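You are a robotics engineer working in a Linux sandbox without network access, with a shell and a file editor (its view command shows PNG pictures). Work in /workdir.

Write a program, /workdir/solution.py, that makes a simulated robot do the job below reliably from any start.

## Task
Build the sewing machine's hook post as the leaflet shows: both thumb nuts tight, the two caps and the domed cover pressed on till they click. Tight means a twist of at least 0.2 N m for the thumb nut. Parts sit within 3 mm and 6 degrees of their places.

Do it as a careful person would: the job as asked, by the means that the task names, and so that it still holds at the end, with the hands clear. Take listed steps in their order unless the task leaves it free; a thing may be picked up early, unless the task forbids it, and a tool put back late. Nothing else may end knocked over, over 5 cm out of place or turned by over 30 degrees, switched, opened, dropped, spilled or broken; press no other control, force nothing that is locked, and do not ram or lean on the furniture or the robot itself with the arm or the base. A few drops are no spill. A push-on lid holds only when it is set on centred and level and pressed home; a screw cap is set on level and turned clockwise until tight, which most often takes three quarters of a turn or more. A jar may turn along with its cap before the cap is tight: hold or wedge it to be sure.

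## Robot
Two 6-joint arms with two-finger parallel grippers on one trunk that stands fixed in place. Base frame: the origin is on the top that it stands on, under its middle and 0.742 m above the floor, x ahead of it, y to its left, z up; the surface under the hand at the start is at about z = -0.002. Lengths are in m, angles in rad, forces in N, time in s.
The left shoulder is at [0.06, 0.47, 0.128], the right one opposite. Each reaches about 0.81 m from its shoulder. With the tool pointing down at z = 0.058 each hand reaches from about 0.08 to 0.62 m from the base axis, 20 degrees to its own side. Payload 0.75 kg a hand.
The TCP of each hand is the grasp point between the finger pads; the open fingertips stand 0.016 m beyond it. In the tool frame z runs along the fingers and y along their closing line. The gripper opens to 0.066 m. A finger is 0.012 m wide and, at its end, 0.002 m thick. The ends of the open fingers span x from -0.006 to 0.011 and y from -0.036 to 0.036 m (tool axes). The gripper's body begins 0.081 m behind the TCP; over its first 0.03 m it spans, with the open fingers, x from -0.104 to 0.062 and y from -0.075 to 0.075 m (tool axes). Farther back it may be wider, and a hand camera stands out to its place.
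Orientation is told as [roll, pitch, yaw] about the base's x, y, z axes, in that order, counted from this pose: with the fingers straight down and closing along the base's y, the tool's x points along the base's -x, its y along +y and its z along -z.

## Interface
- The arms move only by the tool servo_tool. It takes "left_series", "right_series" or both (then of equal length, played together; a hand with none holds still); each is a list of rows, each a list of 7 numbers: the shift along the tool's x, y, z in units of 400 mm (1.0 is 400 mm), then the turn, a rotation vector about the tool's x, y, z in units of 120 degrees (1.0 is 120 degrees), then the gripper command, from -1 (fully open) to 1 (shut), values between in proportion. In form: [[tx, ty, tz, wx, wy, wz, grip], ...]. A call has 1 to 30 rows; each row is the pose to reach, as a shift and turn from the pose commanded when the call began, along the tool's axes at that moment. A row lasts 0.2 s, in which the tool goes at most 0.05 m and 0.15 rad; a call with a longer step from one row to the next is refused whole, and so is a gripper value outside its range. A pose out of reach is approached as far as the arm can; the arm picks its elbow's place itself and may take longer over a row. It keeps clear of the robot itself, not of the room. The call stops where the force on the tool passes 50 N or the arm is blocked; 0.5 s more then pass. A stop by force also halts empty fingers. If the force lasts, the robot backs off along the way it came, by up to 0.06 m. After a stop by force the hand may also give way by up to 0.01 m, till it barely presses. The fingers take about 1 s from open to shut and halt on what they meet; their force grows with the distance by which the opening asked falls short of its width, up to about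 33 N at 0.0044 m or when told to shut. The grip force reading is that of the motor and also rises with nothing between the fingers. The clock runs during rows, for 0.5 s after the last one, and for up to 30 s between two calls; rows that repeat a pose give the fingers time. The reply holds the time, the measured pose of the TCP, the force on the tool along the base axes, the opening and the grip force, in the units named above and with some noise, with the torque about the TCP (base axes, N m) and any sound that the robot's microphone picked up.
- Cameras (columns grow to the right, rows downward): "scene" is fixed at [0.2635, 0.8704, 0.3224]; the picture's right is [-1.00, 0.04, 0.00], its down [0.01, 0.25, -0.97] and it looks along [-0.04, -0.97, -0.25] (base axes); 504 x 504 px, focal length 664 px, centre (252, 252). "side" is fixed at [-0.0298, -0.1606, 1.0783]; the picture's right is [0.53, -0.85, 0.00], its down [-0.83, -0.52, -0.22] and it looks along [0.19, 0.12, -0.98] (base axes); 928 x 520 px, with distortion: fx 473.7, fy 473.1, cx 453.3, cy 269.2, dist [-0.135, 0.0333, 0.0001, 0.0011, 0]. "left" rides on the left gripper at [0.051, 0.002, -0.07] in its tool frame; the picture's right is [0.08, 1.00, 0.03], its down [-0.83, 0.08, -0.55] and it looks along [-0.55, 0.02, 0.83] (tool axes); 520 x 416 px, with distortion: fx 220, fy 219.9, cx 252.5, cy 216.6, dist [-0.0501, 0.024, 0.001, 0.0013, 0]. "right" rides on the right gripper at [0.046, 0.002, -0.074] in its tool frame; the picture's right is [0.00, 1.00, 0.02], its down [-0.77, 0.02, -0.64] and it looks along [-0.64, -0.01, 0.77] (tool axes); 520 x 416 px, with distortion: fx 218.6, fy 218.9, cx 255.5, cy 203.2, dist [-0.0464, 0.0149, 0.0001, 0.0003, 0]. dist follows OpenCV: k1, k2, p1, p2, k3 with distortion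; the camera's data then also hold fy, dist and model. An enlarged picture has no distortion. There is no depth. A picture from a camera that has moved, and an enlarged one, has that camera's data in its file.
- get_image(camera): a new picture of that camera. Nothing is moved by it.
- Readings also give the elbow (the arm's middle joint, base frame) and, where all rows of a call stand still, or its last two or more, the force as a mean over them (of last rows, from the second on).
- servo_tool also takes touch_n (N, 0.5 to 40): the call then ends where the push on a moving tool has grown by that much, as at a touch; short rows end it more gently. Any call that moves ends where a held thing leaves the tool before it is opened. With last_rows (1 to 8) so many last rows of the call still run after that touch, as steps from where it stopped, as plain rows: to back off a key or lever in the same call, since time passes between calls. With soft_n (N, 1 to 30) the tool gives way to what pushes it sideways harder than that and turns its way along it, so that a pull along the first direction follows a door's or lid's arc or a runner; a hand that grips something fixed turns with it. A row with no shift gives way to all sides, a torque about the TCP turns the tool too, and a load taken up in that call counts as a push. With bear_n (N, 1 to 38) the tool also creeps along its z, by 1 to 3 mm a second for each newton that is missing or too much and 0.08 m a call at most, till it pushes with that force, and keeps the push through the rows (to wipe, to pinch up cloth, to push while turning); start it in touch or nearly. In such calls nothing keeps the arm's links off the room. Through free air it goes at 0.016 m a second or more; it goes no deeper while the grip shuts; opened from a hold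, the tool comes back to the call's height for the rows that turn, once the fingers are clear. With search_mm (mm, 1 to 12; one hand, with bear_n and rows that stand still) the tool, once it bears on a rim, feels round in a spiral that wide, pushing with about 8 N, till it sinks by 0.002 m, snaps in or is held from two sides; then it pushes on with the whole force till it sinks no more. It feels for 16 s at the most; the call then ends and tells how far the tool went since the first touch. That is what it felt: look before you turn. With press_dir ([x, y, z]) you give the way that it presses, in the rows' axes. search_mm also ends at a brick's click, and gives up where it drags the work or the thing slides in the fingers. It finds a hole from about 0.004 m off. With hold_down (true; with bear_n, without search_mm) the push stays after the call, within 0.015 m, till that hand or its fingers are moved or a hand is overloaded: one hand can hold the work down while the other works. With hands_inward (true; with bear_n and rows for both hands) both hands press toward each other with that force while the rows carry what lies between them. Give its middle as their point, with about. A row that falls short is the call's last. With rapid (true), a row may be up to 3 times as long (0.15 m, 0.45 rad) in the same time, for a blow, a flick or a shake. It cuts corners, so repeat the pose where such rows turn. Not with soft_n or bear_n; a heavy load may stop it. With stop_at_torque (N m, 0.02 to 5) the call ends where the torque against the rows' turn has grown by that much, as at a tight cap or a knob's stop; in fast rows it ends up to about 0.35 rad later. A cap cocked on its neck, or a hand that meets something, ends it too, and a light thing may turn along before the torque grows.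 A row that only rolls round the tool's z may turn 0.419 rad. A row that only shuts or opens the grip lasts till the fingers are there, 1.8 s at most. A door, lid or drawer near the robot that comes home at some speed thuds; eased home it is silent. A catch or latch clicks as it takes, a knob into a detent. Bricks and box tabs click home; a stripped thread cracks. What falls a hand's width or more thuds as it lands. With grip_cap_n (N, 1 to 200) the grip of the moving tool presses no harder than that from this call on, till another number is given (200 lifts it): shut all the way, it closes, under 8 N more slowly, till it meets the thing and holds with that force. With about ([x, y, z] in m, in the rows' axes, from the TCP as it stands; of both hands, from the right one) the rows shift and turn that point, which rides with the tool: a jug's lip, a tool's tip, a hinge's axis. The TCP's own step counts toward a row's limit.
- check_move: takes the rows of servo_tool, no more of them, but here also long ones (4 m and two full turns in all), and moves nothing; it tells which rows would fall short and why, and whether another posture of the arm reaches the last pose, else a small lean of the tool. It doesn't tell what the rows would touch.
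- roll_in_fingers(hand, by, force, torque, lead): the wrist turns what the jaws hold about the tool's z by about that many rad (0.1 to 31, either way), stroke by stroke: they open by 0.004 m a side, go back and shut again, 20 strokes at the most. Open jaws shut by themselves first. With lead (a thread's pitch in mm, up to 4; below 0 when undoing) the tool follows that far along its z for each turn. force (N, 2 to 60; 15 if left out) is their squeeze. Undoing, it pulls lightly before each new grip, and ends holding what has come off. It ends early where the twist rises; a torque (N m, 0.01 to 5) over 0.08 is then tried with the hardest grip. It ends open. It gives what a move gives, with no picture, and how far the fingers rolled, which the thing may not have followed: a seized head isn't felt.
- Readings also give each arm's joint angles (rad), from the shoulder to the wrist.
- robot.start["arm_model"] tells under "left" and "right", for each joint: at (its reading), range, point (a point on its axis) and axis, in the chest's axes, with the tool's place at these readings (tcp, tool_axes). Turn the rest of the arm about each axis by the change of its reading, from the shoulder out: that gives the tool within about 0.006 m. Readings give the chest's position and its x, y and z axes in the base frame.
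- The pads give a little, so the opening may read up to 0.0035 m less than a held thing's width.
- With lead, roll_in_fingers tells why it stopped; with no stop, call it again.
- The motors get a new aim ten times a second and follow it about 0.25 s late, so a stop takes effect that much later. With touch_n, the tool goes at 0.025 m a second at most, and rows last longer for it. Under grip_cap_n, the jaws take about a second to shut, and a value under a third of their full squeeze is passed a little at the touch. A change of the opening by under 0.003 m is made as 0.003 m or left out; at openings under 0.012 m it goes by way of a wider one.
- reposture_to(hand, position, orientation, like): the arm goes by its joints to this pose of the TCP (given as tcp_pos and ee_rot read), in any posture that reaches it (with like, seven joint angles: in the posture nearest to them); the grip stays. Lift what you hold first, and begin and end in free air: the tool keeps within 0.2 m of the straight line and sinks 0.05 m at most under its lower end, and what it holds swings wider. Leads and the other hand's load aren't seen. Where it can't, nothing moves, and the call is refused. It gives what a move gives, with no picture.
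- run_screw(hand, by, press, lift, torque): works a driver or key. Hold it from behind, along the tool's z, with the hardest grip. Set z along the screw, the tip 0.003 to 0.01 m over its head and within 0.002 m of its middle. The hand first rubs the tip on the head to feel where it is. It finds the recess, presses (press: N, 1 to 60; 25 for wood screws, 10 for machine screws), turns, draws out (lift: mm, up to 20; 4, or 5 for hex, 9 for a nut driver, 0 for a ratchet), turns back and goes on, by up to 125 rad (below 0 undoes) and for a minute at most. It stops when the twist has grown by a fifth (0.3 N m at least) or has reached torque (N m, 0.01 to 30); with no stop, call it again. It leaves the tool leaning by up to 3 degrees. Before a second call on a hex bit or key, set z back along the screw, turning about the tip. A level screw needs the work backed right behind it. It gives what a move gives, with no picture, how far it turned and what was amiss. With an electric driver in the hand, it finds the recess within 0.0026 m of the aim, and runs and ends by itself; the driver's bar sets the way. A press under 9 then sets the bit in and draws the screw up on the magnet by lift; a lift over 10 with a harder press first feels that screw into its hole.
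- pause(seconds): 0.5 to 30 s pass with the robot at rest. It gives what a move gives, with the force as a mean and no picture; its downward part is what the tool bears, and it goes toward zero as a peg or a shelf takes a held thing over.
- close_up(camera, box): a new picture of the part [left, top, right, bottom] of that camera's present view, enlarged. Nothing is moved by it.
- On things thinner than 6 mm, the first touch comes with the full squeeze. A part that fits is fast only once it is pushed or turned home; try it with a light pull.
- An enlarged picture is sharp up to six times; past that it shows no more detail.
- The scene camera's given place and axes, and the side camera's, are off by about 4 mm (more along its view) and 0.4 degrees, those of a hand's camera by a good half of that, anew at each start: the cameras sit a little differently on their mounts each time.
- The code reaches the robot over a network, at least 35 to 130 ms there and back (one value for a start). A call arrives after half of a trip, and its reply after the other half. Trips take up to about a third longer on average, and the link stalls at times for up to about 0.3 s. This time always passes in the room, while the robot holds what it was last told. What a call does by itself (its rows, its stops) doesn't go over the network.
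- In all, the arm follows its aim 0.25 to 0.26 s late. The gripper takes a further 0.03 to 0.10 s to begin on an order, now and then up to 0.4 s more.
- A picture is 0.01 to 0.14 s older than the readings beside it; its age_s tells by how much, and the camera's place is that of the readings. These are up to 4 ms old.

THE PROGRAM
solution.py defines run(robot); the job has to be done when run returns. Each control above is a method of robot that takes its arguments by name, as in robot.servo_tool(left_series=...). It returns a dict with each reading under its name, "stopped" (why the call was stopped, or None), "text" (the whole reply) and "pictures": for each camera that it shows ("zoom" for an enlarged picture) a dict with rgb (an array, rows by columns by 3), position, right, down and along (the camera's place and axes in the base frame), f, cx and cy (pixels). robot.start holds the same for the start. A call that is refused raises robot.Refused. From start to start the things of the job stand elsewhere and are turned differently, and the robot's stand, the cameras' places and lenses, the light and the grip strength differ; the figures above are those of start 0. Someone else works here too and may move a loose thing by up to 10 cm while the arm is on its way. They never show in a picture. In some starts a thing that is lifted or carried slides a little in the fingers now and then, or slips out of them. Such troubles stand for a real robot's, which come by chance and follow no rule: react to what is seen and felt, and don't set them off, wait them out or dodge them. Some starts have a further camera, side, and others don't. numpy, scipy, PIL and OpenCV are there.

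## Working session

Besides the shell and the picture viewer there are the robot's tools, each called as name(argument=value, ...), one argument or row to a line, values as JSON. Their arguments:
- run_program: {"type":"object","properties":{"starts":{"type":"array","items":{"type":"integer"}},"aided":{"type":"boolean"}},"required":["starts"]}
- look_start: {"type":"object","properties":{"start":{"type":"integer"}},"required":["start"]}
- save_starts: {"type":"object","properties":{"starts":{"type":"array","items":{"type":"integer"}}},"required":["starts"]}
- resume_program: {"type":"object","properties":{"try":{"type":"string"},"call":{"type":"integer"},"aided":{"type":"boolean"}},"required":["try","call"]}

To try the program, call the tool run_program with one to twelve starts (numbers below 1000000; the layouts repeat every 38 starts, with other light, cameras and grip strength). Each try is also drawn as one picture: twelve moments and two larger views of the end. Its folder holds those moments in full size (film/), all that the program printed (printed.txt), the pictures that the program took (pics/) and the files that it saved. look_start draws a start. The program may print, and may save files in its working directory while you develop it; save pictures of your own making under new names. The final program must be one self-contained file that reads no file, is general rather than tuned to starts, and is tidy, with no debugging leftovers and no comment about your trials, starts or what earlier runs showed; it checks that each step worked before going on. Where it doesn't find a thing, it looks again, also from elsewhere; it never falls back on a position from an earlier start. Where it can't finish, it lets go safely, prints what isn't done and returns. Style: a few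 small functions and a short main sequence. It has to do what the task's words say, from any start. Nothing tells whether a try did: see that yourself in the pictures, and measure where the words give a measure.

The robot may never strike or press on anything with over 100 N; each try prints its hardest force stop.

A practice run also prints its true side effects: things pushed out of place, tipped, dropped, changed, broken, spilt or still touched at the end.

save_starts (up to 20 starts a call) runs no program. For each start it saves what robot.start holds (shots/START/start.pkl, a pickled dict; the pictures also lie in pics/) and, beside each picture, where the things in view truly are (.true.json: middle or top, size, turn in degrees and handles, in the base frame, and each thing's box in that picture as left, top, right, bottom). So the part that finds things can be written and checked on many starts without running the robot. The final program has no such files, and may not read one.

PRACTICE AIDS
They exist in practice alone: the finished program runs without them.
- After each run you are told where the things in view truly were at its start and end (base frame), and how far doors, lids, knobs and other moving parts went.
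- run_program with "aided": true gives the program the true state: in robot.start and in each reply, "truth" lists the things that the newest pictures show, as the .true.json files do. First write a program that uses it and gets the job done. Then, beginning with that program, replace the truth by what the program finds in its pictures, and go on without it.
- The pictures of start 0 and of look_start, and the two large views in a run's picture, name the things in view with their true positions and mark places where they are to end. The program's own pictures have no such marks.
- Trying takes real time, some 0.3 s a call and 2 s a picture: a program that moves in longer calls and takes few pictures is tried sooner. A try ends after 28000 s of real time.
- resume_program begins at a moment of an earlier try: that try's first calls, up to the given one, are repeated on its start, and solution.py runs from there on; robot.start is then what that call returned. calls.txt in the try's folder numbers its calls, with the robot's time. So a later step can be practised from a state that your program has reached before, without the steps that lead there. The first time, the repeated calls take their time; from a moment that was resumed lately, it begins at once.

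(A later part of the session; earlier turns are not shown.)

```bash
cd /workdir; cat dev/src/f_bench.py dev/src/g_plan.py
```

```text
# ---------------------------------------------------------------- the bench

@dataclass(eq=False)
class Thing:
    name: str
    shape: Shape
    pose: np.ndarray

    @property
    def body(self):
        return self.shape.moved(self.pose)

    @property
    def middle(self):
        corners = self.shape.corners
        return carry(self.pose, (corners.min(0) + corners.max(0)) / 2)


class Bench:
    """What is known of the work: the plate, the parts on it, and the loose things around it."""

    def __init__(self, robot):
        self.arms = [Arm(robot, side) for side in ("left", "right")]
        self.random = np.random.default_rng(0)
        self.scale, self.origin, self.leaflet = 1.0, None, None
        self.built, self.loose, self.sightings, self.letdowns = [], [], [], []
        self.unseen = [block((900, 900, -10), (900, 900, 170))]

    @property
    def level(self):
        return self.origin[2, 3]

    def shape(self, name):
        return SHAPES[name].moved(scale=self.scale)

    def obstacles(self, arm, but=()):
        room = block((900, 700, -50), (900, 700, 0)) + block((900, 50, 0), (900, 50, 900)).at((0, 425, 0))
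        leaflet = self.leaflet or LEAFLET.moved(self.origin @ pose(0.14 * Y), 1.25)
        things = [t.body for t in self.built + self.loose if t not in but]
        return [room.moved(self.origin), leaflet, TRUNK, *self.unseen, *things,
                *(other.bulk() for other in self.arms if arm and other is not arm)]


def gaps(arm, joints, obstacles, opening=WIDE, load=None):
    """The room around each ball of the arm and its load, in each posture."""
    centres, radii = arm.balls(joints, opening, load)
    points = centres.reshape(-1, 3)
    distance = np.min([shape.distance(points, 0.08) for shape in obstacles], axis=0)
    return distance.reshape(centres.shape[:-1]) - radii


def clearance(*args):
    return gaps(*args).min(-1)


def route(bench, arm, goal):
    """A smooth way through joint space to a hand pose that keeps clear of everything."""
    ends = arm.solve(np.array([arm.hand, goal]))
    obstacles = bench.obstacles(arm, [arm.load])
    load = arm.load.shape.moved(arm.grasp) if arm.load else None
    t = np.linspace(0, 1, 41)[:, None]
    line, waves = ends[0] + t * (ends[1] - ends[0]), np.sin(np.pi * t * [1, 2, 3])
    at_ends, eased = clearance(arm, ends, obstacles, arm.opening, load), min(0, arm.ease(ends).min())

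    def judge(bends):
        joints = line + waves @ bends
        hands = arm.chain(joints)[0][..., :3, 3]
        away = norm(hands[:, :, None] - hands[:, None, [0, -1]], axis=-1)
        wanted = np.minimum(30 * MM, (at_ends + 0.15 * away).min(-1))
        lack = np.maximum(wanted - clearance(arm, joints, obstacles, arm.opening, load), 0)
        lack += 0.2 * np.maximum(eased - arm.ease(joints), 0)
        length = (np.diff(joints, axis=1) ** 2 @ [3, 3, 2, 1, 1, 0.5]).sum(1)
        return lack.mean(1) + 0.2 * lack.max(1) + 0.002 * length, lack.max(1)

    bends = np.zeros((7, 3, 6))
    bends[:, :, 1] = -np.outer([0, 0.05, 0.1, 0.2, 0.3, 0.45, 0.6], [1, 0, 0.25])
    for attempt in range(40):
        cost, lack = judge(bends)
        best, lack = bends[cost.argmin()], lack[cost.argmin()]
        if lack < (2 + 0.2 * attempt) * MM:
            t = np.linspace(0, 1, 400)[:, None]
            DBG.log('route', attempt, lack * 1e3) if attempt > 5 else 0  #D
            return ends[0] + t * (ends[1] - ends[0]) + np.sin(np.pi * t * [1, 2, 3]) @ best
        bends = best + bench.random.normal(size=(16, 3, 6)) * np.linspace(0, 0.25, 16)[:, None, None] / [[1], [2], [3]]
    raise Trouble("no clear way for the arm")


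def travel(bench, arm, goal):
    """Bring the hand to a pose by a clear way."""
    arm.fix = np.eye(4)
    for _ in range(3):
        joints = route(bench, arm, goal)
        hands = arm.chain(joints)[0]
        shifts = norm(np.diff(hands[:, :3, 3], axis=0), axis=1)
        twists = norm(np.diff(hands[:, :3, :3], axis=0), axis=(1, 2)) / np.sqrt(2)
        effort = np.r_[0, np.max([shifts / 0.035, twists / 0.13, abs(np.diff(joints, axis=0)).max(1) / 0.16], 0).cumsum()]
        marks = np.linspace(0, effort[-1], int(effort[-1]) + 2)[1:]
        if arm.send(hands[np.searchsorted(effort, marks - 1e-9)], hold=2) or norm(gap(goal, arm.hand)) < 0.03:
            return
    raise Trouble("the arm was stopped on its way")


def vantages(bench, arm, target, near, far, count=1500):
    """Reachable, clear hand poses from which the camera sees a point past the fingers."""
    lean = bench.random.normal(size=(count, 3)) * [0.45, 0.45, 0]
    hands = np.tile(np.eye(4), (count, 1, 1))
    hands[:, :3, :3] = (Rotation.from_rotvec(lean).as_matrix() @ turns(Z, bench.random.uniform(0, 7, count))
                        @ DOWN)
    sight = arm.mount[:3, 3] + bench.random.uniform(near, far, (count, 1)) * unit(Z - 0.12 * X)
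    hands[:, :3, 3] = target - np.einsum("nij,nj->ni", hands[:, :3, :3], sight)
    hands = hands[arm.ease(arm.solve(hands)) > 0.1]
    return hands[clearance(arm, arm.solve(hands), bench.obstacles(arm)) > 25 * MM]


def park(bench, arm):
    """Fold the arm away in front of its own shoulder."""
    home = pose(arm.shoulder + [0.2, 0, 0.16], DOWN)
    if norm(gap(home, arm.hand)[:3]) > 0.04:
        travel(bench, arm, home)


def take_turn(bench, arm):
    """Clear the bench for one arm."""
    for other in bench.arms:
        if other is not arm:
            park(bench, other)


# ---------------------------------------------------------------- calibration

def find_fingers(arm):
    """Correct the camera's place on the hand by where it sees the fingertips."""
    tips = both_fingers(FINGERTIP, arm.opening)
    view = arm.look(carry(arm.hand, tips.edges[tips.edges[:, 0, 2] > 0, 0]))
    match = max((fit([view], tips, arm.hand @ pose(Z * z * MM), spread(2.5, 0.15), blur=16) for z in (-3, 0, 3)),
                key=lambda m: m.quality)
    DBG.log('fingers', arm.side, match.quality, gap(inv(arm.hand) @ match.pose, np.eye(4)) * 1e3)  #D
    if match.quality > 0.55:
        arm.mount = inv(match.pose) @ view.camera
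    arm.seen_mount = arm.mount


def find_plate(bench):
    """A first pose of the plate, from whichever hand sees it best."""
    for _ in range(4):
        matches = []
        for arm in bench.arms:
            view = arm.look()
            places = [view.hit(view.size * [u, 0.2], np.zeros(3)) for u in (0.25, 0.5, 0.75)]
            guesses = [pose(p, Z * a * DEG) for p in places for a in range(0, 360, 4)]
            for _, guess in sweep(view, PLATE, guesses, 90, 3, keep=6):
                matches += [fit([view], PLATE, guess @ pose(turn=Z * a), spread(20, 4), blur=8) for a in (0, np.pi)]
        best = max(matches, key=lambda m: m.quality * min(m.length / 600, 1))
        DBG.log('plate', best.quality, best.length, gap(best.pose, np.eye(4)))  #D
        if best.quality > 0.65:
            bench.origin = pose(best.pose[:3, 3], Z * np.arctan2(best.pose[1, 0], best.pose[0, 0]))
            return
        for arm in bench.arms:
            arm.slide(pose(0.03 * X) @ arm.hand @ pose(turn=0.25 * Z))
    raise Trouble("the base plate is not to be seen")


def sight_plate(bench, arm):
    """Measure the plate from where the hand is, and renew the calibration."""
    plate, first = bench.shape("plate"), sum(s[0] is arm for s in bench.sightings) < 2
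    view = arm.look(carry(bench.origin, plate.corners), 40 if first else 5)
    guesses = [bench.origin @ pose(turn=Z * a * DEG) for a in (range(-12, 13, 3) if first else [0])]
    match = max((fit([view], plate, guess, spread(15, 4 if first else 1.5), blur=8)
                 for _, guess in sweep(view, plate, guesses, 75, 3)), key=lambda m: m.quality)
    DBG.keep('sight', view, pose=match.pose, scale=bench.scale, side=arm.side, read=arm.read, mount=arm.seen_mount)  #D
    DBG.log('sight', arm.side, match.quality, gap(match.pose, bench.origin) * 1e3)  #D
    if match.quality > 0.65:
        weight = np.linalg.cholesky(inv(inv(match.information + np.eye(6)) + np.diag(spread(0.2, 0.05) ** 2))).T
        seen = inv(view.camera) @ match.pose
        bench.sightings.append((arm, arm.read, pose(seen[:3, 3] / bench.scale, seen[:3, :3]), weight))
        adjust(bench)


def adjust(bench):
    """The joint errors, camera mounts, plate pose and size of the parts that best explain all sightings."""
    start, sizes = bench.origin, np.array([0.04, 0.004, 0.004, 0.003, 0.003])[:, None]

    def misfit(x):
        bench.origin, bench.scale = nudge(start, np.r_[x[:3], 0, 0, x[3]] * 0.01), 1 + 0.05 * x[4]
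        misses = [x[4:], [(bench.level + 0.005) / 0.006]]
        for arm, own in zip(bench.arms, x[5:].reshape(2, 6, 6)):
            step = own[5] * spread(0.4, 0.25)
            arm.errors, arm.mount = own[:5] * sizes, pose(step[:3], step[3:]) @ arm.seen_mount
            sightings = [s[1:] for s in bench.sightings if s[0] is arm]
            if sightings:
                reads, seen, weights = map(np.array, zip(*sightings))
                seen[:, :3, 3] *= bench.scale
                off = inv(bench.origin) @ arm.true(reads) @ arm.mount @ seen
                off = np.einsum("nij,nj->ni", weights, np.c_[off[:, :3, 3], Rotation.from_matrix(off[:, :3, :3]).as_rotvec()])
                misses.append((off / (1 + (off / 4) ** 2) ** 0.25).ravel())
        return np.concatenate(misses)

    misfit(least_squares(misfit, np.zeros(77), max_nfev=25).x)
    bench.built = [Thing("plate", bench.shape("plate"), bench.origin)]


def calibrate(bench):
    """Learn where each hand truly is by looking at the plate in many postures."""
    for arm in bench.arms:
        side = np.sign(arm.shoulder[1])
        arm.slide(pose([0.27, 0.14 * side, 0.29], turns(X, -0.3 * side) @ turns(Y, -0.1) @ DOWN),
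                  pace=25 * MM)
        find_fingers(arm)
    find_plate(bench)
    for arm in bench.arms:
        sight_plate(bench, arm)
    for arm in bench.arms:
        take_turn(bench, arm)
        hands = vantages(bench, arm, bench.origin[:3, 3], 0.22, 0.46)
        joints, visited = arm.solve(hands) * [3, 2, 2, 1, 1, 0.4], [arm.solve(arm.hand) * [3, 2, 2, 1, 1, 0.4]]
        chosen = []
        for _ in range(7):
            chosen.append(norm(joints[:, None] - np.array(visited), axis=2).min(1).argmax())
            visited.append(joints[chosen[-1]])
        for k in sorted(chosen, key=lambda k: joints[k, 5]):
            travel(bench, arm, hands[k])
            sight_plate(bench, arm)
        if sum(s[0] is arm for s in bench.sightings) < 4:
            raise Trouble(f"the {arm.side} hand could not be calibrated")
    DBG.log('calibrated', bench.scale, gap(bench.origin, np.eye(4)) * 1e3, [a.errors[0] * 1e3 for a in bench.arms])  #D


# ---------------------------------------------------------------- choosing grasps

LEANS = np.arange(-90, 91, 15) * DEG
ON_EDGE = pose(turn=Y * np.pi / 2)
PAD = np.array([3, 0, 12]) * MM


@dataclass
class Hold:
    """Where the fingers take a part (mm): across what width, how far down, how deep, and how they are turned."""
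    width: float
    lowest: float
    depth: float = 4
    turn: tuple = (0, 0, 0)

    def grips(self, scale):
        """Hand poses in the part's frame, leaning about the closing line."""
        for lean in LEANS:
            height = self.lowest * scale + self.depth * np.cos(lean) + 5 * abs(np.sin(lean))
            yield (pose(turn=np.array(self.turn) * DEG) @ pose(Z * height * MM, turns(Y, lean) @ DOWN)
                   @ pose(np.array([-3, 0, self.depth - 16]) * MM))


def alike(count, middle=None):
    """The turns that leave a part as it is; with a middle height, it may also be turned over."""
    over = [] if middle is None else [pose(2 * middle * MM * Z, X * np.pi)]
    return np.array([pose(turn=Z * 2 * np.pi * k / count) @ flip for flip in [np.eye(4), *over] for k in range(count)])


HANDLING = {
    "bush": (alike(24), [Hold(23, 20)]),
    "long shaft": (alike(24), [Hold(10, 132, 10)]),
    "short shaft": (alike(24), [Hold(10, 114, 10)]),
    "column": (alike(2), [Hold(42, 92, 12)]),
    "nut": (alike(24), [Hold(27, 16)]),
    "head plate": (alike(1), [Hold(42, 8), Hold(42, 8, turn=(0, 0, 180))]),
    "bearing": (alike(24), [Hold(22, 2)]),
    "hook": (alike(24), [Hold(32, 4, 6)]),
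    "bobbin": (alike(24), [Hold(25, 5)]),
    "bobbin cap": (alike(24), [Hold(27, 2)]),
    "wheel": (alike(24, 0), [Hold(6, 1, turn=(90, 0, 0)), Hold(26, -1.5)]),
    "needle cap": (alike(2), [Hold(36, 3, 5), Hold(26, 3, 5, turn=(0, 0, 90))]),
    "dome": (alike(24), [Hold(41.6, 21, 9)]),
}


@dataclass
class Place:
    """Where a part rests, how far it must rise to come free, and how far it may drop into it."""
    pose: np.ndarray
    rise: float = 25 * MM
    drop: float = 0.0


HOVER = 20 * MM


def effort(bench, arm, thing, place, grips, width):
    """How awkward each grip is at a place, for each way round of the part; infinite where it cannot be done."""
    hands = place.pose @ HANDLING[thing.name][0][:, None] @ grips
    joints = arm.solve(np.array([raised(hands, h) for h in np.linspace(place.drop, place.rise + HOVER, 3)]))
    ease = arm.ease(joints).min(0) - np.maximum(abs(np.diff(joints, axis=0)).max((0, -1)) - 0.6, 0)
    fair, result = (ease > 0) & (hands[..., 2, 2] < 0.1), np.full(ease.shape, np.inf)
    if fair.any():
        hands, joints = hands[fair], joints[:, fair]
        room = gaps(arm, joints, bench.obstacles(None, [thing]), width + 10 * MM).min(0)
        sight = unit(carry(hands, arm.mount[:3, 3]) - carry(hands, PAD))
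        cost = (np.exp(-ease[fair] / 0.15) + 1.5 * (1 + hands[:, 2, 2]) + np.exp(-room[:, 12:] / (4 * MM)).sum(1) / 4
                + np.exp(-clearance(arm, joints[0], [TRUNK]) / (25 * MM)) + 0.5 * np.exp((sight[:, 2] - 1) / 0.04))
        for letdown in bench.letdowns:
            cost += 2 * np.exp(-norm((hands - letdown) * [1, 1, 1, 10], axis=(1, 2)) ** 2)
        result[fair] = np.where(room.min(1) > 0.2 * MM, cost, np.inf)
    return result


def plan(bench, thing, goal):
    """The arm, its pose and the width with which to take a thing, and the place to bring it to next."""
    holds = HANDLING[thing.name][1]
    choices = [(arm, np.array(list(hold.grips(bench.scale))), hold.width * MM * bench.scale)
               for arm in bench.arms for hold in holds]

    def efforts(place):
        return np.array([effort(bench, arm, thing, place, *rest) for arm, *rest in choices])

    first, places = efforts(Place(thing.pose)), [goal]
    table, onward = np.array([efforts(goal).min(1)]), np.zeros(1)
    if (first.min(1) + table).min() > 4:
        places += free_places(bench, thing)
        table = np.array([efforts(place).min(1) for place in places])
        hops, onward = (table[:, None] + table).min((2, 3)) + 1, np.r_[0, [np.inf] * (len(places) - 1)]
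        for _ in range(3):
            onward = np.minimum(onward, (hops + onward).min(1))
    total = first.min(1) + table + onward[:, None, None]
    where, choice, lean = np.unravel_index(total.argmin(), total.shape)
    DBG.log('plan', thing.name, total.min(), 'via', where, choices[choice][0].side, choice, 'lean', LEANS[lean] / DEG)  #D
    if np.isinf(total.min()):
        raise Trouble(f"no hand can take the {thing.name}")
    arm, grips, width = choices[choice]
    return arm, thing.pose @ HANDLING[thing.name][0][first[choice, :, lean].argmin()] @ grips[lean], width, places[where]


def free_places(bench, thing):
    """Places on the bare table where a thing can be put down and taken anew."""
    spots = np.array([(x, y, bench.level + 8 * MM) for x in np.arange(0.1, 0.5, 0.02) for y in np.arange(-0.3, 0.31, 0.02)])
    room = np.min([shape.distance(spots, 0.12) for shape in bench.obstacles(None, [thing])[1:]], axis=0)
    room -= 0.1 * abs(spots[:, 1])
    places = []
    for _ in range(3):
        spot = spots[room.argmax()]
        room[norm(spots - spot, axis=1) < 0.12] = -1
        places += [Place(pose(spot - 8 * MM * Z, Z * a * DEG)) for a in range(0, 360 // len(HANDLING[thing.name][0]), 30)]
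    others = bench.obstacles(None, [thing])[1:]
    return [p for p in places if min(o.distance(carry(p.pose, thing.shape.balls()[:, :3]), 1.0).min() for o in others) > 12 * MM]
```

```bash
cd /workdir; cat dev/src/h_work.py dev/src/dbg.py dev/m_build.py dev/build.py dev/off.py dev/ed.py dev/data.py dev/lg dev/montage.py
```

```text
# ---------------------------------------------------------------- taking and placing

def take(bench, arm, thing, grip, width):
    """Pick a thing up, after a last look at where it is."""
    take_turn(bench, arm)
    hold, others = inv(thing.pose) @ grip, [t.body for t in bench.built + bench.loose if t is not thing]
    travel(bench, arm, raised(grip, 45 * MM))
    for height in (45 * MM, 22 * MM):
        arm.settle(raised(thing.pose @ hold, height), 4 * MM)
        view = arm.look(thing.body.corners, 25)
        guess = sweep(view, thing.shape, [thing.pose], 90, 4, others)[0][1]
        match = fit([view], thing.shape.moved(pose(turn=guess[:3, :3])), pose(guess[:3, 3]), spread([4, 4, 1.5], [0.4, 0.4, 3 if len(HANDLING[thing.name][0]) < 3 else 0.01]), others)
        match.pose = match.pose @ pose(turn=guess[:3, :3])
        DBG.log('pre', thing.name, match.quality, gap(match.pose, thing.pose) * 1e3); DBG.pic('pre', view, [thing.shape.moved(match.pose)], others); DBG.keep('pre', view, name=thing.name, pose=match.pose, scale=bench.scale)  #D
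        if match.quality < 0.4:
            raise Trouble(f"the {thing.name} is not where it was")
        thing.pose = match.pose
    arm.jaws = min(width + 12 * MM, WIDE)
    arm.settle(raised(thing.pose @ hold, 15 * MM), 2 * MM, PAD)
    arm.settle(thing.pose @ hold, 0.8 * MM, PAD, 1.2 * MM)
    arm.set_jaws(0)
    DBG.log('gripped', arm.opening * 1e3, width * 1e3, gap(arm.hand, thing.pose @ hold) * 1e3)  #D
    arm.load, arm.grasp = thing, inv(arm.hand) @ thing.pose
    arm.grasp[1, 3] = inv(hold)[1, 3]
    arm.slide(raised(arm.hand, 50 * MM), 8 * MM)
    see_load(bench, arm, arm.look(carry(arm.hand @ arm.grasp, thing.shape.corners), 20))


def see_load(bench, arm, view, others=()):
    """Measure how the load sits between the fingers."""
    if arm.opening < 1.5 * MM:
        raise Trouble(f"the {arm.load.name} has left the fingers")
    shape = arm.load.shape.moved(pose(-PAD) @ arm.grasp)
    match = fit([view], shape, arm.hand @ pose(PAD), spread([1.5, 0.5, 1.5], [1, 3, 1]), others, blur=10)
    DBG.log('load', match.quality, gap(inv(arm.hand @ pose(PAD)) @ match.pose, np.eye(4)) * 1e3); DBG.pic('load', view, [shape.moved(match.pose), *others]); DBG.keep('load', view, name=arm.load.name, hand=arm.hand, grasp=arm.grasp, scale=bench.scale, built=[(t.name, t.pose) for t in bench.built])  #D
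    arm.grasp = inv(arm.hand) @ match.pose @ pose(-PAD) @ arm.grasp


def align(bench, arm, body):
    """Correct the hand's pose, and that of its load, by a picture of the work around a body."""
    held = [arm.load.shape.moved(arm.hand @ arm.grasp)] if arm.load else []
    corners = np.concatenate([shape.corners for shape in [body, *held]])
    view = arm.look(corners, 45)
    work = sum((t.body for t in bench.built[1:]), bench.built[0].body)
    pivot = pose([*body.corners.mean(0)[:2], body.corners[:, 2].min()])
    match = fit([view], work.moved(inv(pivot)), pivot, spread(1.5, 0.4), held or [body], blur=10)
    DBG.log('align', match.quality, gap(match.pose, pivot) * 1e3)  #D
    if match.quality > 0.4:
        arm.fix = pivot @ inv(match.pose) @ arm.fix
        view.camera = arm.hand @ arm.mount
    if held:
        see_load(bench, arm, view, [work])
    return view, work


def sink(arm, target, push):
    """Lower the load, circling a little, until it is home or bears with the given force."""
    phases = np.arange(1, 9) / 8
    for _ in range(30):
        now = arm.hand @ arm.grasp
        miss = gap(target, now)
        DBG.log('  sink', miss * 1e3, arm.force)  #D
        if arm.force[2] > push or miss[2] > 2.5 * MM:
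            break
        step = 0.6 * (miss - np.clip(miss, -spread(0.4, 0.3), spread(0.4, 0.3)))
        step[2] = -3 * MM
        circle = np.c_[np.cos(8 * phases), np.sin(8 * phases), 0 * phases] * np.sin(np.pi * phases)[:, None]
        wrist = pose(-arm.links[2] * Z)
        size = 0.008 if arm.force[2] > 4.5 else 0
        if not arm.send([nudge(now, step * share) @ inv(arm.grasp) @ wrist @ pose(turn=size * turn) @ inv(wrist)
                         for share, turn in zip(phases, circle)]):
            break
    return (arm.hand @ arm.grasp - target)[2, 3]


def put(bench, arm, place, gate):
    """Bring the load over its place and let it down into it."""
    thing = arm.load
    ways = effort(bench, arm, thing, Place(place.pose, place.rise, place.drop + 6 * MM), inv(arm.grasp)[None], arm.opening)
    if np.isinf(ways.min()):
        raise Trouble(f"the {thing.name} sits badly in the fingers")
    target = place.pose @ HANDLING[thing.name][0][ways.argmin()]
    body = thing.shape.moved(target)
    travel(bench, arm, raised(target @ inv(arm.grasp), place.rise + HOVER))
    align(bench, arm, body)
    arm.settle(raised(target @ inv(arm.grasp), place.rise + 10 * MM), 2 * MM, arm.grasp[:3, 3])
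    for _ in range(4):
        arm.settle(raised(target @ inv(arm.grasp), gate + 8 * MM), 2 * MM, arm.grasp[:3, 3])
        align(bench, arm, body)
        arm.settle(raised(target @ inv(arm.grasp), gate + 3 * MM), 0.6 * MM, arm.grasp[:3, 3])
        left = sink(arm, target, 11 + 7 * _)
        DBG.log('left', left * 1e3)  #D
        align(bench, arm, body)
        left = (arm.hand @ arm.grasp - target)[2, 3]
        DBG.log('left', left * 1e3); DBG.shot('put', target[:3, 3])  #D
        if left < place.drop + 1.5 * MM:
            return target
    raise Trouble(f"the {thing.name} does not go in")


def let_go(arm, rise):
    """Open the fingers a little and lift the hand off."""
    arm.load.pose = arm.hand @ arm.grasp
    arm.set_jaws(arm.opening + 11 * MM)
    arm.load = None
    arm.slide(raised(arm.hand, rise), 8 * MM)
    arm.set_jaws(WIDE)


class _Debug:
    def __init__(s): s.t0=time.time(); s.n=0; s.calls=0; s.data=[]; s.truth=None; s.sim=0; s.verbose=False
    def wrap(s,robot):
        np.set_printoptions(precision=2,suppress=True,linewidth=200)
        class W:
            start=robot.start; Refused=robot.Refused
            def __getattr__(w,name):
                def f(**k):
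                    s.calls+=1; o=getattr(robot,name)(**k)
                    s.truth=o.get('truth') or s.truth; s.sim=o.get('time_s',s.sim); return o
                return f
        s.truth=robot.start.get('truth'); s.robot=W(); s.f=open('log.txt','w'); return s.robot
    def log(s,*a):
        print('[%d %.0fs %.0fr]'%(s.calls,s.sim,time.time()-s.t0),*[('%.4g'%x if isinstance(x,float) else x) for x in a],file=s.f,flush=True)
    def call(s,arm,n,opt):
        o=arm.reply; extra=[l for l in o['text'].split('\n') if not l.startswith(('time_s','left_','right_','chest','left joints','right joints'))]
        if extra or s.verbose: s.log('   ',arm.side[0],n,opt or '',(arm.hand[:3,3]*1e3).round(1),'F',arm.force,'T',o[arm.side+'_ft_torque'],'w',arm.opening*1e3,o[arm.side+'_grip_force'],*extra)
    def pic(s,tag,view,shapes=(),others=()):
        cv2.imwrite('v%04d_%s.jpg'%(s.calls,tag.replace(' ','_')),overlay(view,list(shapes),others),[1,90])
    def keep(s,tag,view,**k):
        s.data.append(dict(tag=tag,call=s.calls,f=view.f,cx=view.centre[0]+.5,cy=view.centre[1]+.5,camera=view.camera,screens=[x.moved(view.camera).solids for x in view.screens],**k))
    def dump(s): pickle.dump(s.data,open('data.pkl','wb'))
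    def shot(s,tag,P,k=6,cams=('scene','side')):
        for cam in cams:
            p=s.robot.start['pictures'].get(cam)
            if p is None: continue
            d=np.array(P)-p['position']; x,y=d@p['right']/(d@p['along']),d@p['down']/(d@p['along']); r=x*x+y*y
            if 'dist' in p: m=1+p['dist'][0]*r+p['dist'][1]*r*r; x*=m; y*=m
            H,W=p['rgb'].shape[:2]; u=np.clip(x*p['f']+p['cx'],W/2/k,W-W/2/k); v=np.clip(y*p['f']+p['cy'],H/2/k,H-H/2/k)
            z=s.robot.close_up(camera=cam,box=[int(u-W/2/k),int(v-H/2/k),int(u+W/2/k),int(v+H/2/k)])['pictures']['zoom']
            im=z['rgb'][...,::-1]; c=max(0,(im.shape[1]-520)//2)
            cv2.imwrite('v%04d_%s_%s.jpg'%(s.calls,tag.replace(' ','_'),cam),(255*(im[:,c:c+520]/255.)**.7).astype(np.uint8),[1,90])
DBG=_Debug()
TRUE_NAMES={'flanged bush':'bush','short feed shaft':'short shaft','long hook shaft':'long shaft','post column':'column','head plate':'head plate','ball bearing':'bearing','rotary hook':'hook','green bobbin':'bobbin','feed wheel':'wheel','thumb nut':'nut','bobbin cap':'bobbin cap','needle plate cap':'needle cap','domed cover':'dome','shaft block':'shaft block','slotted block':'wheel block'}
def from_truth(bench,truth):
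    T={}
    for t in truth:
        n=TRUE_NAMES.get(t['name'])
        if n and 'block' not in n:
            sh=bench.shape(n); c=sh.corners; R=turns(Z,t['yaw']*DEG)@(turns(Y,np.pi/2) if n in('dome','wheel') else np.eye(3))
            bench.loose.append(Thing(n,sh,pose(t['centre']-R@(c.min(0)+c.max(0))/2,R))); T[n]=bench.loose[-1].pose
    a,b=T['long shaft'][:3,3],T['short shaft'][:3,3]
    bench.loose.append(Thing('shaft block',bench.shape('shaft block'),pose([*((a+b)/2)[:2],bench.level],Z*np.arctan2(*(a-b)[1::-1]))))
    bench.loose.append(Thing('wheel block',bench.shape('wheel block'),pose([*T['wheel'][:2,3],bench.level],T['wheel'][:3,:3]@turns(Y,-np.pi/2))))
    bench.unseen=[]
    c=[t for t in truth if t['name']=='post column'][0]; DBG.log('true scale',c['size'][0]/.194,'level',c['foot_top_z'][0])
def save_state(bench,k):
    th=lambda L:[(t.name,t.pose) for t in L]
    pickle.dump(dict(k=k,calls=DBG.calls,scale=bench.scale,origin=bench.origin,built=th(bench.built),loose=th(bench.loose),leaflet=bench.leaflet and bench.leaflet.solids,
        arms=[{n:getattr(a,n) for n in('errors','mount','seen_mount','given_mount','shoulder','links','limits')}|dict(lens=dict(a.lens,rgb=a.lens['rgb'][...,:0])) for a in bench.arms]),open('state_%02d_%d.pkl'%(k,DBG.calls),'wb'))
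def load_state(robot,f):
    S=pickle.load(open(f,'rb')); bench=object.__new__(Bench); bench.arms=[]
    for side,d in zip(('left','right'),S['arms']):
        a=object.__new__(Arm); a.__dict__.update(d,robot=robot,side=side,clicks=0,fix=np.eye(4),jaws=WIDE,load=None,grasp=None); a.note(robot.start); bench.arms.append(a)
    bench.__dict__.update(random=np.random.default_rng(0),scale=S['scale'],origin=S['origin'],leaflet=S['leaflet'] and Shape(np.zeros((0,4,3)),S['leaflet']),unseen=[],sightings=[],letdowns=[])
    bench.built,bench.loose=([Thing(n,bench.shape(n),p) for n,p in S[k]] for k in('built','loose')); DBG.calls=S['calls']
    return bench,S['k']
RESUME=None
STEPS = [("bush", 19, 11, 18, 18, 2), ("bush", -19, 11, 18, 18, 2), ("long shaft", 19, 14, 24, 24, 0), ("short shaft", -19, 14, 24, 24, 0),
         ("column", 0, 29, 140, 20, 0), ("nut", 82, 36.4, 13, 13, 12), ("nut", -82, 36.4, 13, 13, 12), ("head plate", 0, 138, 30.5, 30.5, 0),
         ("bearing", 19, 154, 14.5, 14.5, 3.5), ("hook", 19, 161.5, 7, 7, 0), ("bobbin", 19, 172.5, 16, 16, 3.5), ("bobbin cap", 19, 183.5, 5, 5, 2),
         ("wheel", -22, 170, 11, 11, 1), ("needle cap", -22, 168, 15, 15, 2), ("dome", 19, 154, 38.5, 38.5, 3)]
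def run(robot):
    robot=DBG.wrap(robot); first=0
    try:
        if RESUME: bench,first=load_state(robot,RESUME)
        else: bench=Bench(robot); calibrate(bench); from_truth(bench,robot.start['truth'])
        for i,(name,x,z,rise,gate,drop) in list(enumerate(STEPS))[first:]:
            save_state(bench,i)
            if name=='nut': continue
            k=MM*bench.scale; goal=Place(bench.origin@pose([x*k,0,z*k])@(ON_EDGE if name=='wheel' else np.eye(4)),rise*k,drop*k)
            thing=[t for t in bench.loose if t.name==name][0]
            for _ in range(3):
                arm,grip,width,place=plan(bench,thing,goal)
                take(bench,arm,thing,grip,width)
                target=put(bench,arm,place,gate*k if place is goal else 0)
                let_go(arm,50*MM); thing.pose=target
                if place is goal: break
            view,work=align(bench,arm,thing.body); m=fit([view],thing.shape,thing.pose,spread([.3,.3,3],1.5),[work],blur=10)
            DBG.log('CHECK',name,m.quality,gap(m.pose,thing.pose)*1e3); DBG.pic('check',view,[thing.shape.moved(m.pose),work])
            bench.loose.remove(thing); bench.built.append(thing)
    except Exception: DBG.log(traceback.format_exc())
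    DBG.dump()
import sys,glob,re
# usage: build.py main.py [final]
fs=sorted(f for f in glob.glob('/workdir/dev/src/[a-y]_*.py'))
final=sys.argv[2:]==['final']
src=''.join(open(f).read() for f in fs[:1]+([] if final else ['/workdir/dev/src/dbg.py'])+fs[1:]+[sys.argv[1]])
if final: src=re.sub(r'\n{4,}','\n\n\n',''.join(l for l in src.splitlines(True) if not l.rstrip().endswith('#D')))
if sys.argv[2:] and not final: f=glob.glob('/workdir/runs/%s/state_%02d_*.pkl'%(sys.argv[2],int(sys.argv[3])))[0]; print(f); src=src.replace('RESUME=None','RESUME=%r'%f)
compile(src,'solution.py','exec'); open('/workdir/solution.py','w').write(src); print(len(src.splitlines()),'lines')
"""offline: exec this; bench=state(run,k)"""
import glob,sys
for f in ['a_head','dbg']+[p.split('/')[-1][:-3] for p in sorted(glob.glob('/workdir/dev/src/[b-y]_*.py'))]: exec(compile(open(f'/workdir/dev/src/{f}.py').read(),f,'exec'))
exec(open('/workdir/dev/data.py').read()); sys.path.insert(0,'/workdir/dev')
from montage import montage
np.set_printoptions(precision=2,suppress=True,linewidth=200); DBG.f=sys.stdout; DBG.pic=lambda *a,**k:0
class Fake:
    def __init__(s,n): s.start=pickle.load(open(f'/workdir/shots/{n%38}/start.pkl','rb'))
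def state(run,k): return load_state(Fake(int(run.split('start')[1])),glob.glob(f'/workdir/runs/{run}/state_{k:02d}_*.pkl')[0])[0]
def sub(f,a,b,n=1):
    f=f if '/' in f else '/workdir/dev/src/'+f+'.py'
    s=open(f).read(); assert s.count(a)==n,(f,a,s.count(a)); open(f,'w').write(s.replace(a,b))
def fun(f,name,new):
    """replace a top-level def/class (or an indented def when name starts with spaces) by new text"""
    import re
    f=f if '/' in f else '/workdir/dev/src/'+f+'.py'
    s=open(f).read(); ind=name[:len(name)-len(name.lstrip())]
    m=re.search(r'^%s(def|class) %s\b.*?\n(?=\n+%s\S|\n*\Z)'%(ind,name.strip(),' {0,%d}'%len(ind)),s,re.S|re.M); assert m,name
    open(f,'w').write(s[:m.start()]+new.strip('\n')+'\n'+s[m.end():])
import pickle,glob
def load(run):
    D=pickle.load(open(f'/workdir/runs/{run}/data.pkl','rb'))
    calls=[l.split() for l in open(f'/workdir/runs/{run}/calls.txt')]
    zs=[int(c[0].rstrip(':.')) for c in calls if any('close_up' in x for x in c)]
    fs=sorted(glob.glob(f'/workdir/runs/{run}/pics/*zoom.png'),key=lambda f:int(f.split('/')[-1].split('_')[0]))
    for d in D:
        d['file']=f'/workdir/runs/{run}/pics/%03d_zoom.png'%d['call'] if len(zs)!=len(fs) else fs[zs.index(d['call'])]; d['run']=run
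    return D
def view_of(d):
    return View(dict(d,rgb=cv2.imread(d['file'])[...,::-1].copy()),d['camera'],[Shape(np.zeros((0,4,3)),s) for s in d['screens']])
def show(d): return (255*(cv2.imread(d['file'])/255.)**.7).astype(np.uint8)
#!/bin/bash
# lg RUN from to [grep]
awk -v a=$2 -v b=$3 '{n=substr($1,2)+0; if(n>=a&&n<=b)print}' /workdir/runs/$1/log.txt | grep -E "${4:-.}" | sed -E 's/^\[([0-9]+) [0-9]+s [0-9]+r\]/\1/; s/(\.[0-9])[0-9]([] ])/\1\2/g; s/\[ +/[/g' | tr -s ' ' | cut -c1-${W:-200}
import sys, cv2, numpy as np
def montage(ims, cols, labels=None):
    h=max(i.shape[0] for i in ims); w=max(i.shape[1] for i in ims)
    rows=(len(ims)+cols-1)//cols
    out=np.zeros((rows*h,cols*w,3),np.uint8)
    for k,i in enumerate(ims):
        if i.ndim==2: i=cv2.cvtColor(i,cv2.COLOR_GRAY2BGR)
        r,c=divmod(k,cols); out[r*h:r*h+i.shape[0],c*w:c*w+i.shape[1]]=i
        if labels: cv2.putText(out,str(labels[k]),(c*w+4,r*h+16),0,0.5,(0,255,255),1)
    return out
if __name__=='__main__':
    out,cols,sc=sys.argv[1],int(sys.argv[2]),float(sys.argv[3])
    import os; fs=[f for f in sys.argv[4:] if os.path.exists(f)]
    ims=[cv2.resize(cv2.imread(f),None,fx=sc,fy=sc,interpolation=cv2.INTER_AREA if sc<1 else cv2.INTER_CUBIC) for f in fs]
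    cv2.imwrite(out,montage(ims,cols,['/'.join(f.split('/')[-3:]).replace('/pics','')[:-4] for f in fs]))
```

View /workdir/start0/pics/000_side.png

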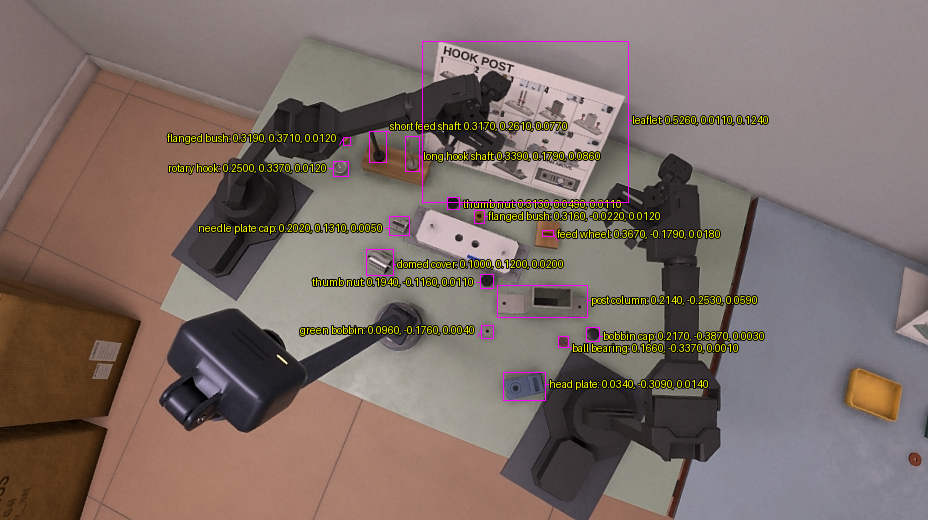

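```bash
cd /workdir; ls runs/013_start18 | head -80; ls runs/012_start18 | grep -E 'state|put'; dev/lg 013_start18 490 560
```

```text
calls.txt
data.pkl
film
film.png
log.txt
pics
printed.txt
solution.py
state_08_322.pkl
state_09_403.pkl
state_10_474.pkl
state_11_515.pkl
state_12_556.pkl
v0327_pre.jpg
v0329_pre.jpg
v0339_load.jpg
v0341_load.jpg
v0344_load.jpg
v0367_load.jpg
v0373_load.jpg
v0399_load.jpg
v0403_check.jpg
v0409_pre.jpg
v0412_pre.jpg
v0418_load.jpg
v0420_load.jpg
v0430_load.jpg
v0440_load.jpg
v0443_load.jpg
v0470_load.jpg
v0474_check.jpg
v0477_pre.jpg
v0480_pre.jpg
v0493_load.jpg
v0495_load.jpg
v0499_load.jpg
v0511_load.jpg
v0515_check.jpg
v0519_pre.jpg
v0521_pre.jpg
v0529_load.jpg
v0531_load.jpg
v0536_load.jpg
v0552_load.jpg
v0556_check.jpg
state_00_46.pkl
state_01_85.pkl
state_02_117.pkl
state_03_179.pkl
state_04_224.pkl
state_05_276.pkl
state_06_276.pkl
state_07_276.pkl
state_08_322.pkl
v0080_put_scene.jpg
v0081_put_side.jpg
v0112_put_scene.jpg
v0113_put_side.jpg
v0151_put_scene.jpg
v0152_put_side.jpg
v0174_put_scene.jpg
v0175_put_side.jpg
v0219_put_scene.jpg
v0220_put_side.jpg
v0271_put_scene.jpg
v0272_put_side.jpg
v0317_put_scene.jpg
v0318_put_side.jpg
v0365_put_scene.jpg
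v0366_put_side.jpg
v0389_put_scene.jpg
v0390_put_side.jpg
v0407_put_scene.jpg
v0408_put_side.jpg
v0428_put_scene.jpg
v0429_put_side.jpg
490 settle [0.5 1.2 -0.7 4.5 -0.6 -1.1] [0. -1.8 -3.3]
491 gripped 23.9 24.7 [-1.2 -1.3 0.5 -5.3 6.2 -4.4]
493 load 0.598 [-0.4 -0.0 0.5 7.8 -12.9 -4.7 ]
495 align 0.6855 [-0.2 -1.1 -0.1 -1.1 -3.1 4.6]
495 load 0.6434 [0.0 0.0 0.1 -6.4 4.3 0.7 ]
499 align 0.6668 [-0.0 -0.5 -0.4 -0.3 -0.1 -0.6]
499 load 0.6199 [-0.1 -0.0 0.1 2.2 -1.3 -0.8]
499 settle [-0.3 -0.1 -4.3 -1.9 -2.0 -0.6] [1.8 -3.4 2.2]
500 settle [-0.5 -0.1 -1.1 -0.0 -2.3 -0.5] [1.2 -3.5 3.9]
501 settle [0.1 0.2 0.1 -0.1 -2.2 -0.8] [1.5 -3. 3.5]
501 sink [0.1 0.2 -18.6 -0.1 -2.2 -0.8] [1.5 -3. 3.5]
502 sink [0. 0.4 -15.7 -2.0 2.3 -2.8] [1.2 -3. 2.8]
503 sink [0.1 0.8 -13.0 0.1 3.1 -1.5] [1.7 -3.6 4.2]
504 sink [0.4 -0.0 -8.3 -3.2 1.8 -0.2] [2.2 -3.9 3.4]
505 sink [0.2 -0.0 -4.5 -3.6 2.8 -3.3] [2. -4.7 2.4]
506 sink [0.1 0.5 -3.5 0.6 3.4 -3.5] [1.4 -1.9 2.7]
507 sink [0.3 0.3 0.2 -1.1 2.9 -4.1] [2.7 -4.3 3.2]
508 sink [0.2 0.7 1.0 5.1 6.4 -5.2] [2.2 -7. 9.7]
509 sink [-0.5 2.4 1.2 14.7 8.6 1.3] [0. -1.8 6.1]
510 sink [-0.0 1.0 0.9 16.7 9.4 1.0] [3.3 -7.6 11.7]
510 left -0.8958
511 align 0.6296 [-0.2 -0.3 -0.1 -3.6 -6.9 -9.0]
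511 load 0.749 [0.1 0.0 -0.5 -1.5 26.6 -0.2]
511 left -0.8288
515 align 0.5719 [0.6 0.6 -0.2 4.8 12.9 13.6]
515 CHECK bobbin 0.6259 [0.2 0.0 0.3 -10.0 -0.1 0.3]
515 plan bobbin cap 0.835 via 0 right 1 lean -15
519 pre bobbin cap 0.8109 [0.4 3.1 2.5 2.2 -6.3 -0. ]
521 pre bobbin cap 0.8256 [-0.1 -0.1 0.1 -1.0 -2.3 0. ]
523 settle [0.8 0.1 -15.4 -1.5 -0.2 -6.1] [0.3 1.1 3. ]
524 settle [-0.8 0.4 -2.0 4.1 -1.0 4.1] [-0.3 0.8 5.2]
525 settle [-0.3 -1.1 -0.2 -4.7 0.3 6.7] [1.6 0.1 3.4]
526 settle [0.2 -0.9 0.3 -4.8 2.5 -4.7] [0.5 1.4 1.7]
527 gripped 25.6 26.7 [-0.2 0.6 -0.4 4.6 -0.4 -4.8]
529 load 0.7802 [-0.2 0.8 0.7 0.8 -6.2 1.4]
531 align 0.6439 [-1.6 2.1 -0.3 6.1 -10.5 2.6]
531 load 0.8264 [-0.1 0.0 0.3 1.4 -1.8 0.0]
536 align 0.5725 [0.0 0.2 -0.3 0.0 4.5 -9.5]
536 load 0.8382 [0.1 0.0 -0.2 -3.7 2.5 1.5]
536 settle [0.7 0.6 -6.5 6.0 4.0 -11.3] [1.3 2.4 -3.9]
537 settle [0.9 -1.1 -5.1 -5.2 0.5 -5.1 ] [4.4 11.4 2.6]
538 settle [0.9 -0.8 -3.2 -5.2 0.5 -3.9] [4.7 10.6 3.5]
539 settle [-0.8 1.2 2.2 1.4 0.7 6. ] [4.9 11.8 3. ]
540 settle [-0.6 0.6 0.3 -0.5 -1.4 6.1] [-1. 0. -3.1]
541 settle [0.3 0.3 0.5 -1.4 -3.1 -2.3] [2.7 7.3 1.2]
541 sink [0.3 0.3 -7.4 -1.4 -3.1 -2.3] [2.7 7.3 1.2]
542 sink [0.3 0.0 -4.6 -3.3 -2.3 -2.0] [3.2 11.8 3. ]
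543 sink [-0.1 -0.4 -2.2 -5.1 -1.6 -0.8] [4. 8.1 2.2]
544 sink [-0.3 -0.5 -1.2 -5.2 -1.6 -0.7] [3.2 10.3 3. ]
545 sink [-0.5 -1.1 -0.9 -9.8 0.3 -2.6 ] [3.3 7.4 3.9]
546 sink [-0.6 -1.2 -0.8 -17.2 3.5 -2.3 ] [3.3 11. 7.4]
547 sink [-0.7 -0.8 -0.8 -17.8 9.9 -4.5] [2.5 6.1 6.1]
548 sink [-0.8 -0.6 -0.8 -15.7 12.2 -4.8] [1.9 5. 8.4]
549 sink [-0.4 -0.2 -0.8 -14.7 9.6 -6.4] [-0.1 -1.5 7.3]
550 sink [-0.1 -0.0 -0.9 -13.7 9.2 -6.4] [0.2 1.1 8.9]
551 sink [0.0 0.0 -0.8 -16.3 8.3 -4.8] [0.1 0.7 12.6]
551 left 0.8701
552 align 0.6399 [-0.2 -0.5 0.0 0.7 -4.8 1.4]
552 load 0.7614 [-0.1 -0.0 0.1 -1.3 0.9 1.1 ]
552 left 0.4499
556 align 0.6361 [-0.0 0.1 -0.1 5.7 2.0 0.4]
556 CHECK bobbin cap 0.7558 [-0.0 -0.0 1.5 -14.0 1.6 1.5]
556 plan wheel inf via 0 left 0 lean -90
556 Traceback (most recent call last):
```

```bash
cd /workdir; python3 dev/montage.py /tmp/m.jpg 3 0.9 runs/012_start18/v027[12]*.jpg runs/012_start18/v031[78]*.jpg runs/013_start18/v0552_load.jpg runs/013_start18/v0556_check.jpg; tail -30 runs/013_start18/printed.txt; head -5 runs/012_start18/calls.txt; sed -n 270,280p runs/012_start18/calls.txt; head -3 runs/013_start18/calls.txt; tail -3 runs/013_start18/calls.txt
```

```text
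1 2.4 s servo_tool
2 2.4 s close_up
3 4.4 s servo_tool
4 4.5 s close_up
5 4.5 s close_up
270 302.6 s close_up
271 302.7 s close_up
272 302.8 s close_up
273 303.7 s servo_tool
274 305.7 s servo_tool
275 306.6 s servo_tool
276 306.7 s close_up
277 310.1 s servo_tool
278 312.7 s servo_tool
279 317.3 s servo_tool
280 320.6 s servo_tool
1 2.4 s servo_tool
2 2.4 s close_up
3 4.4 s servo_tool
554 738.5 s servo_tool
555 740.5 s servo_tool
556 740.6 s close_up
```

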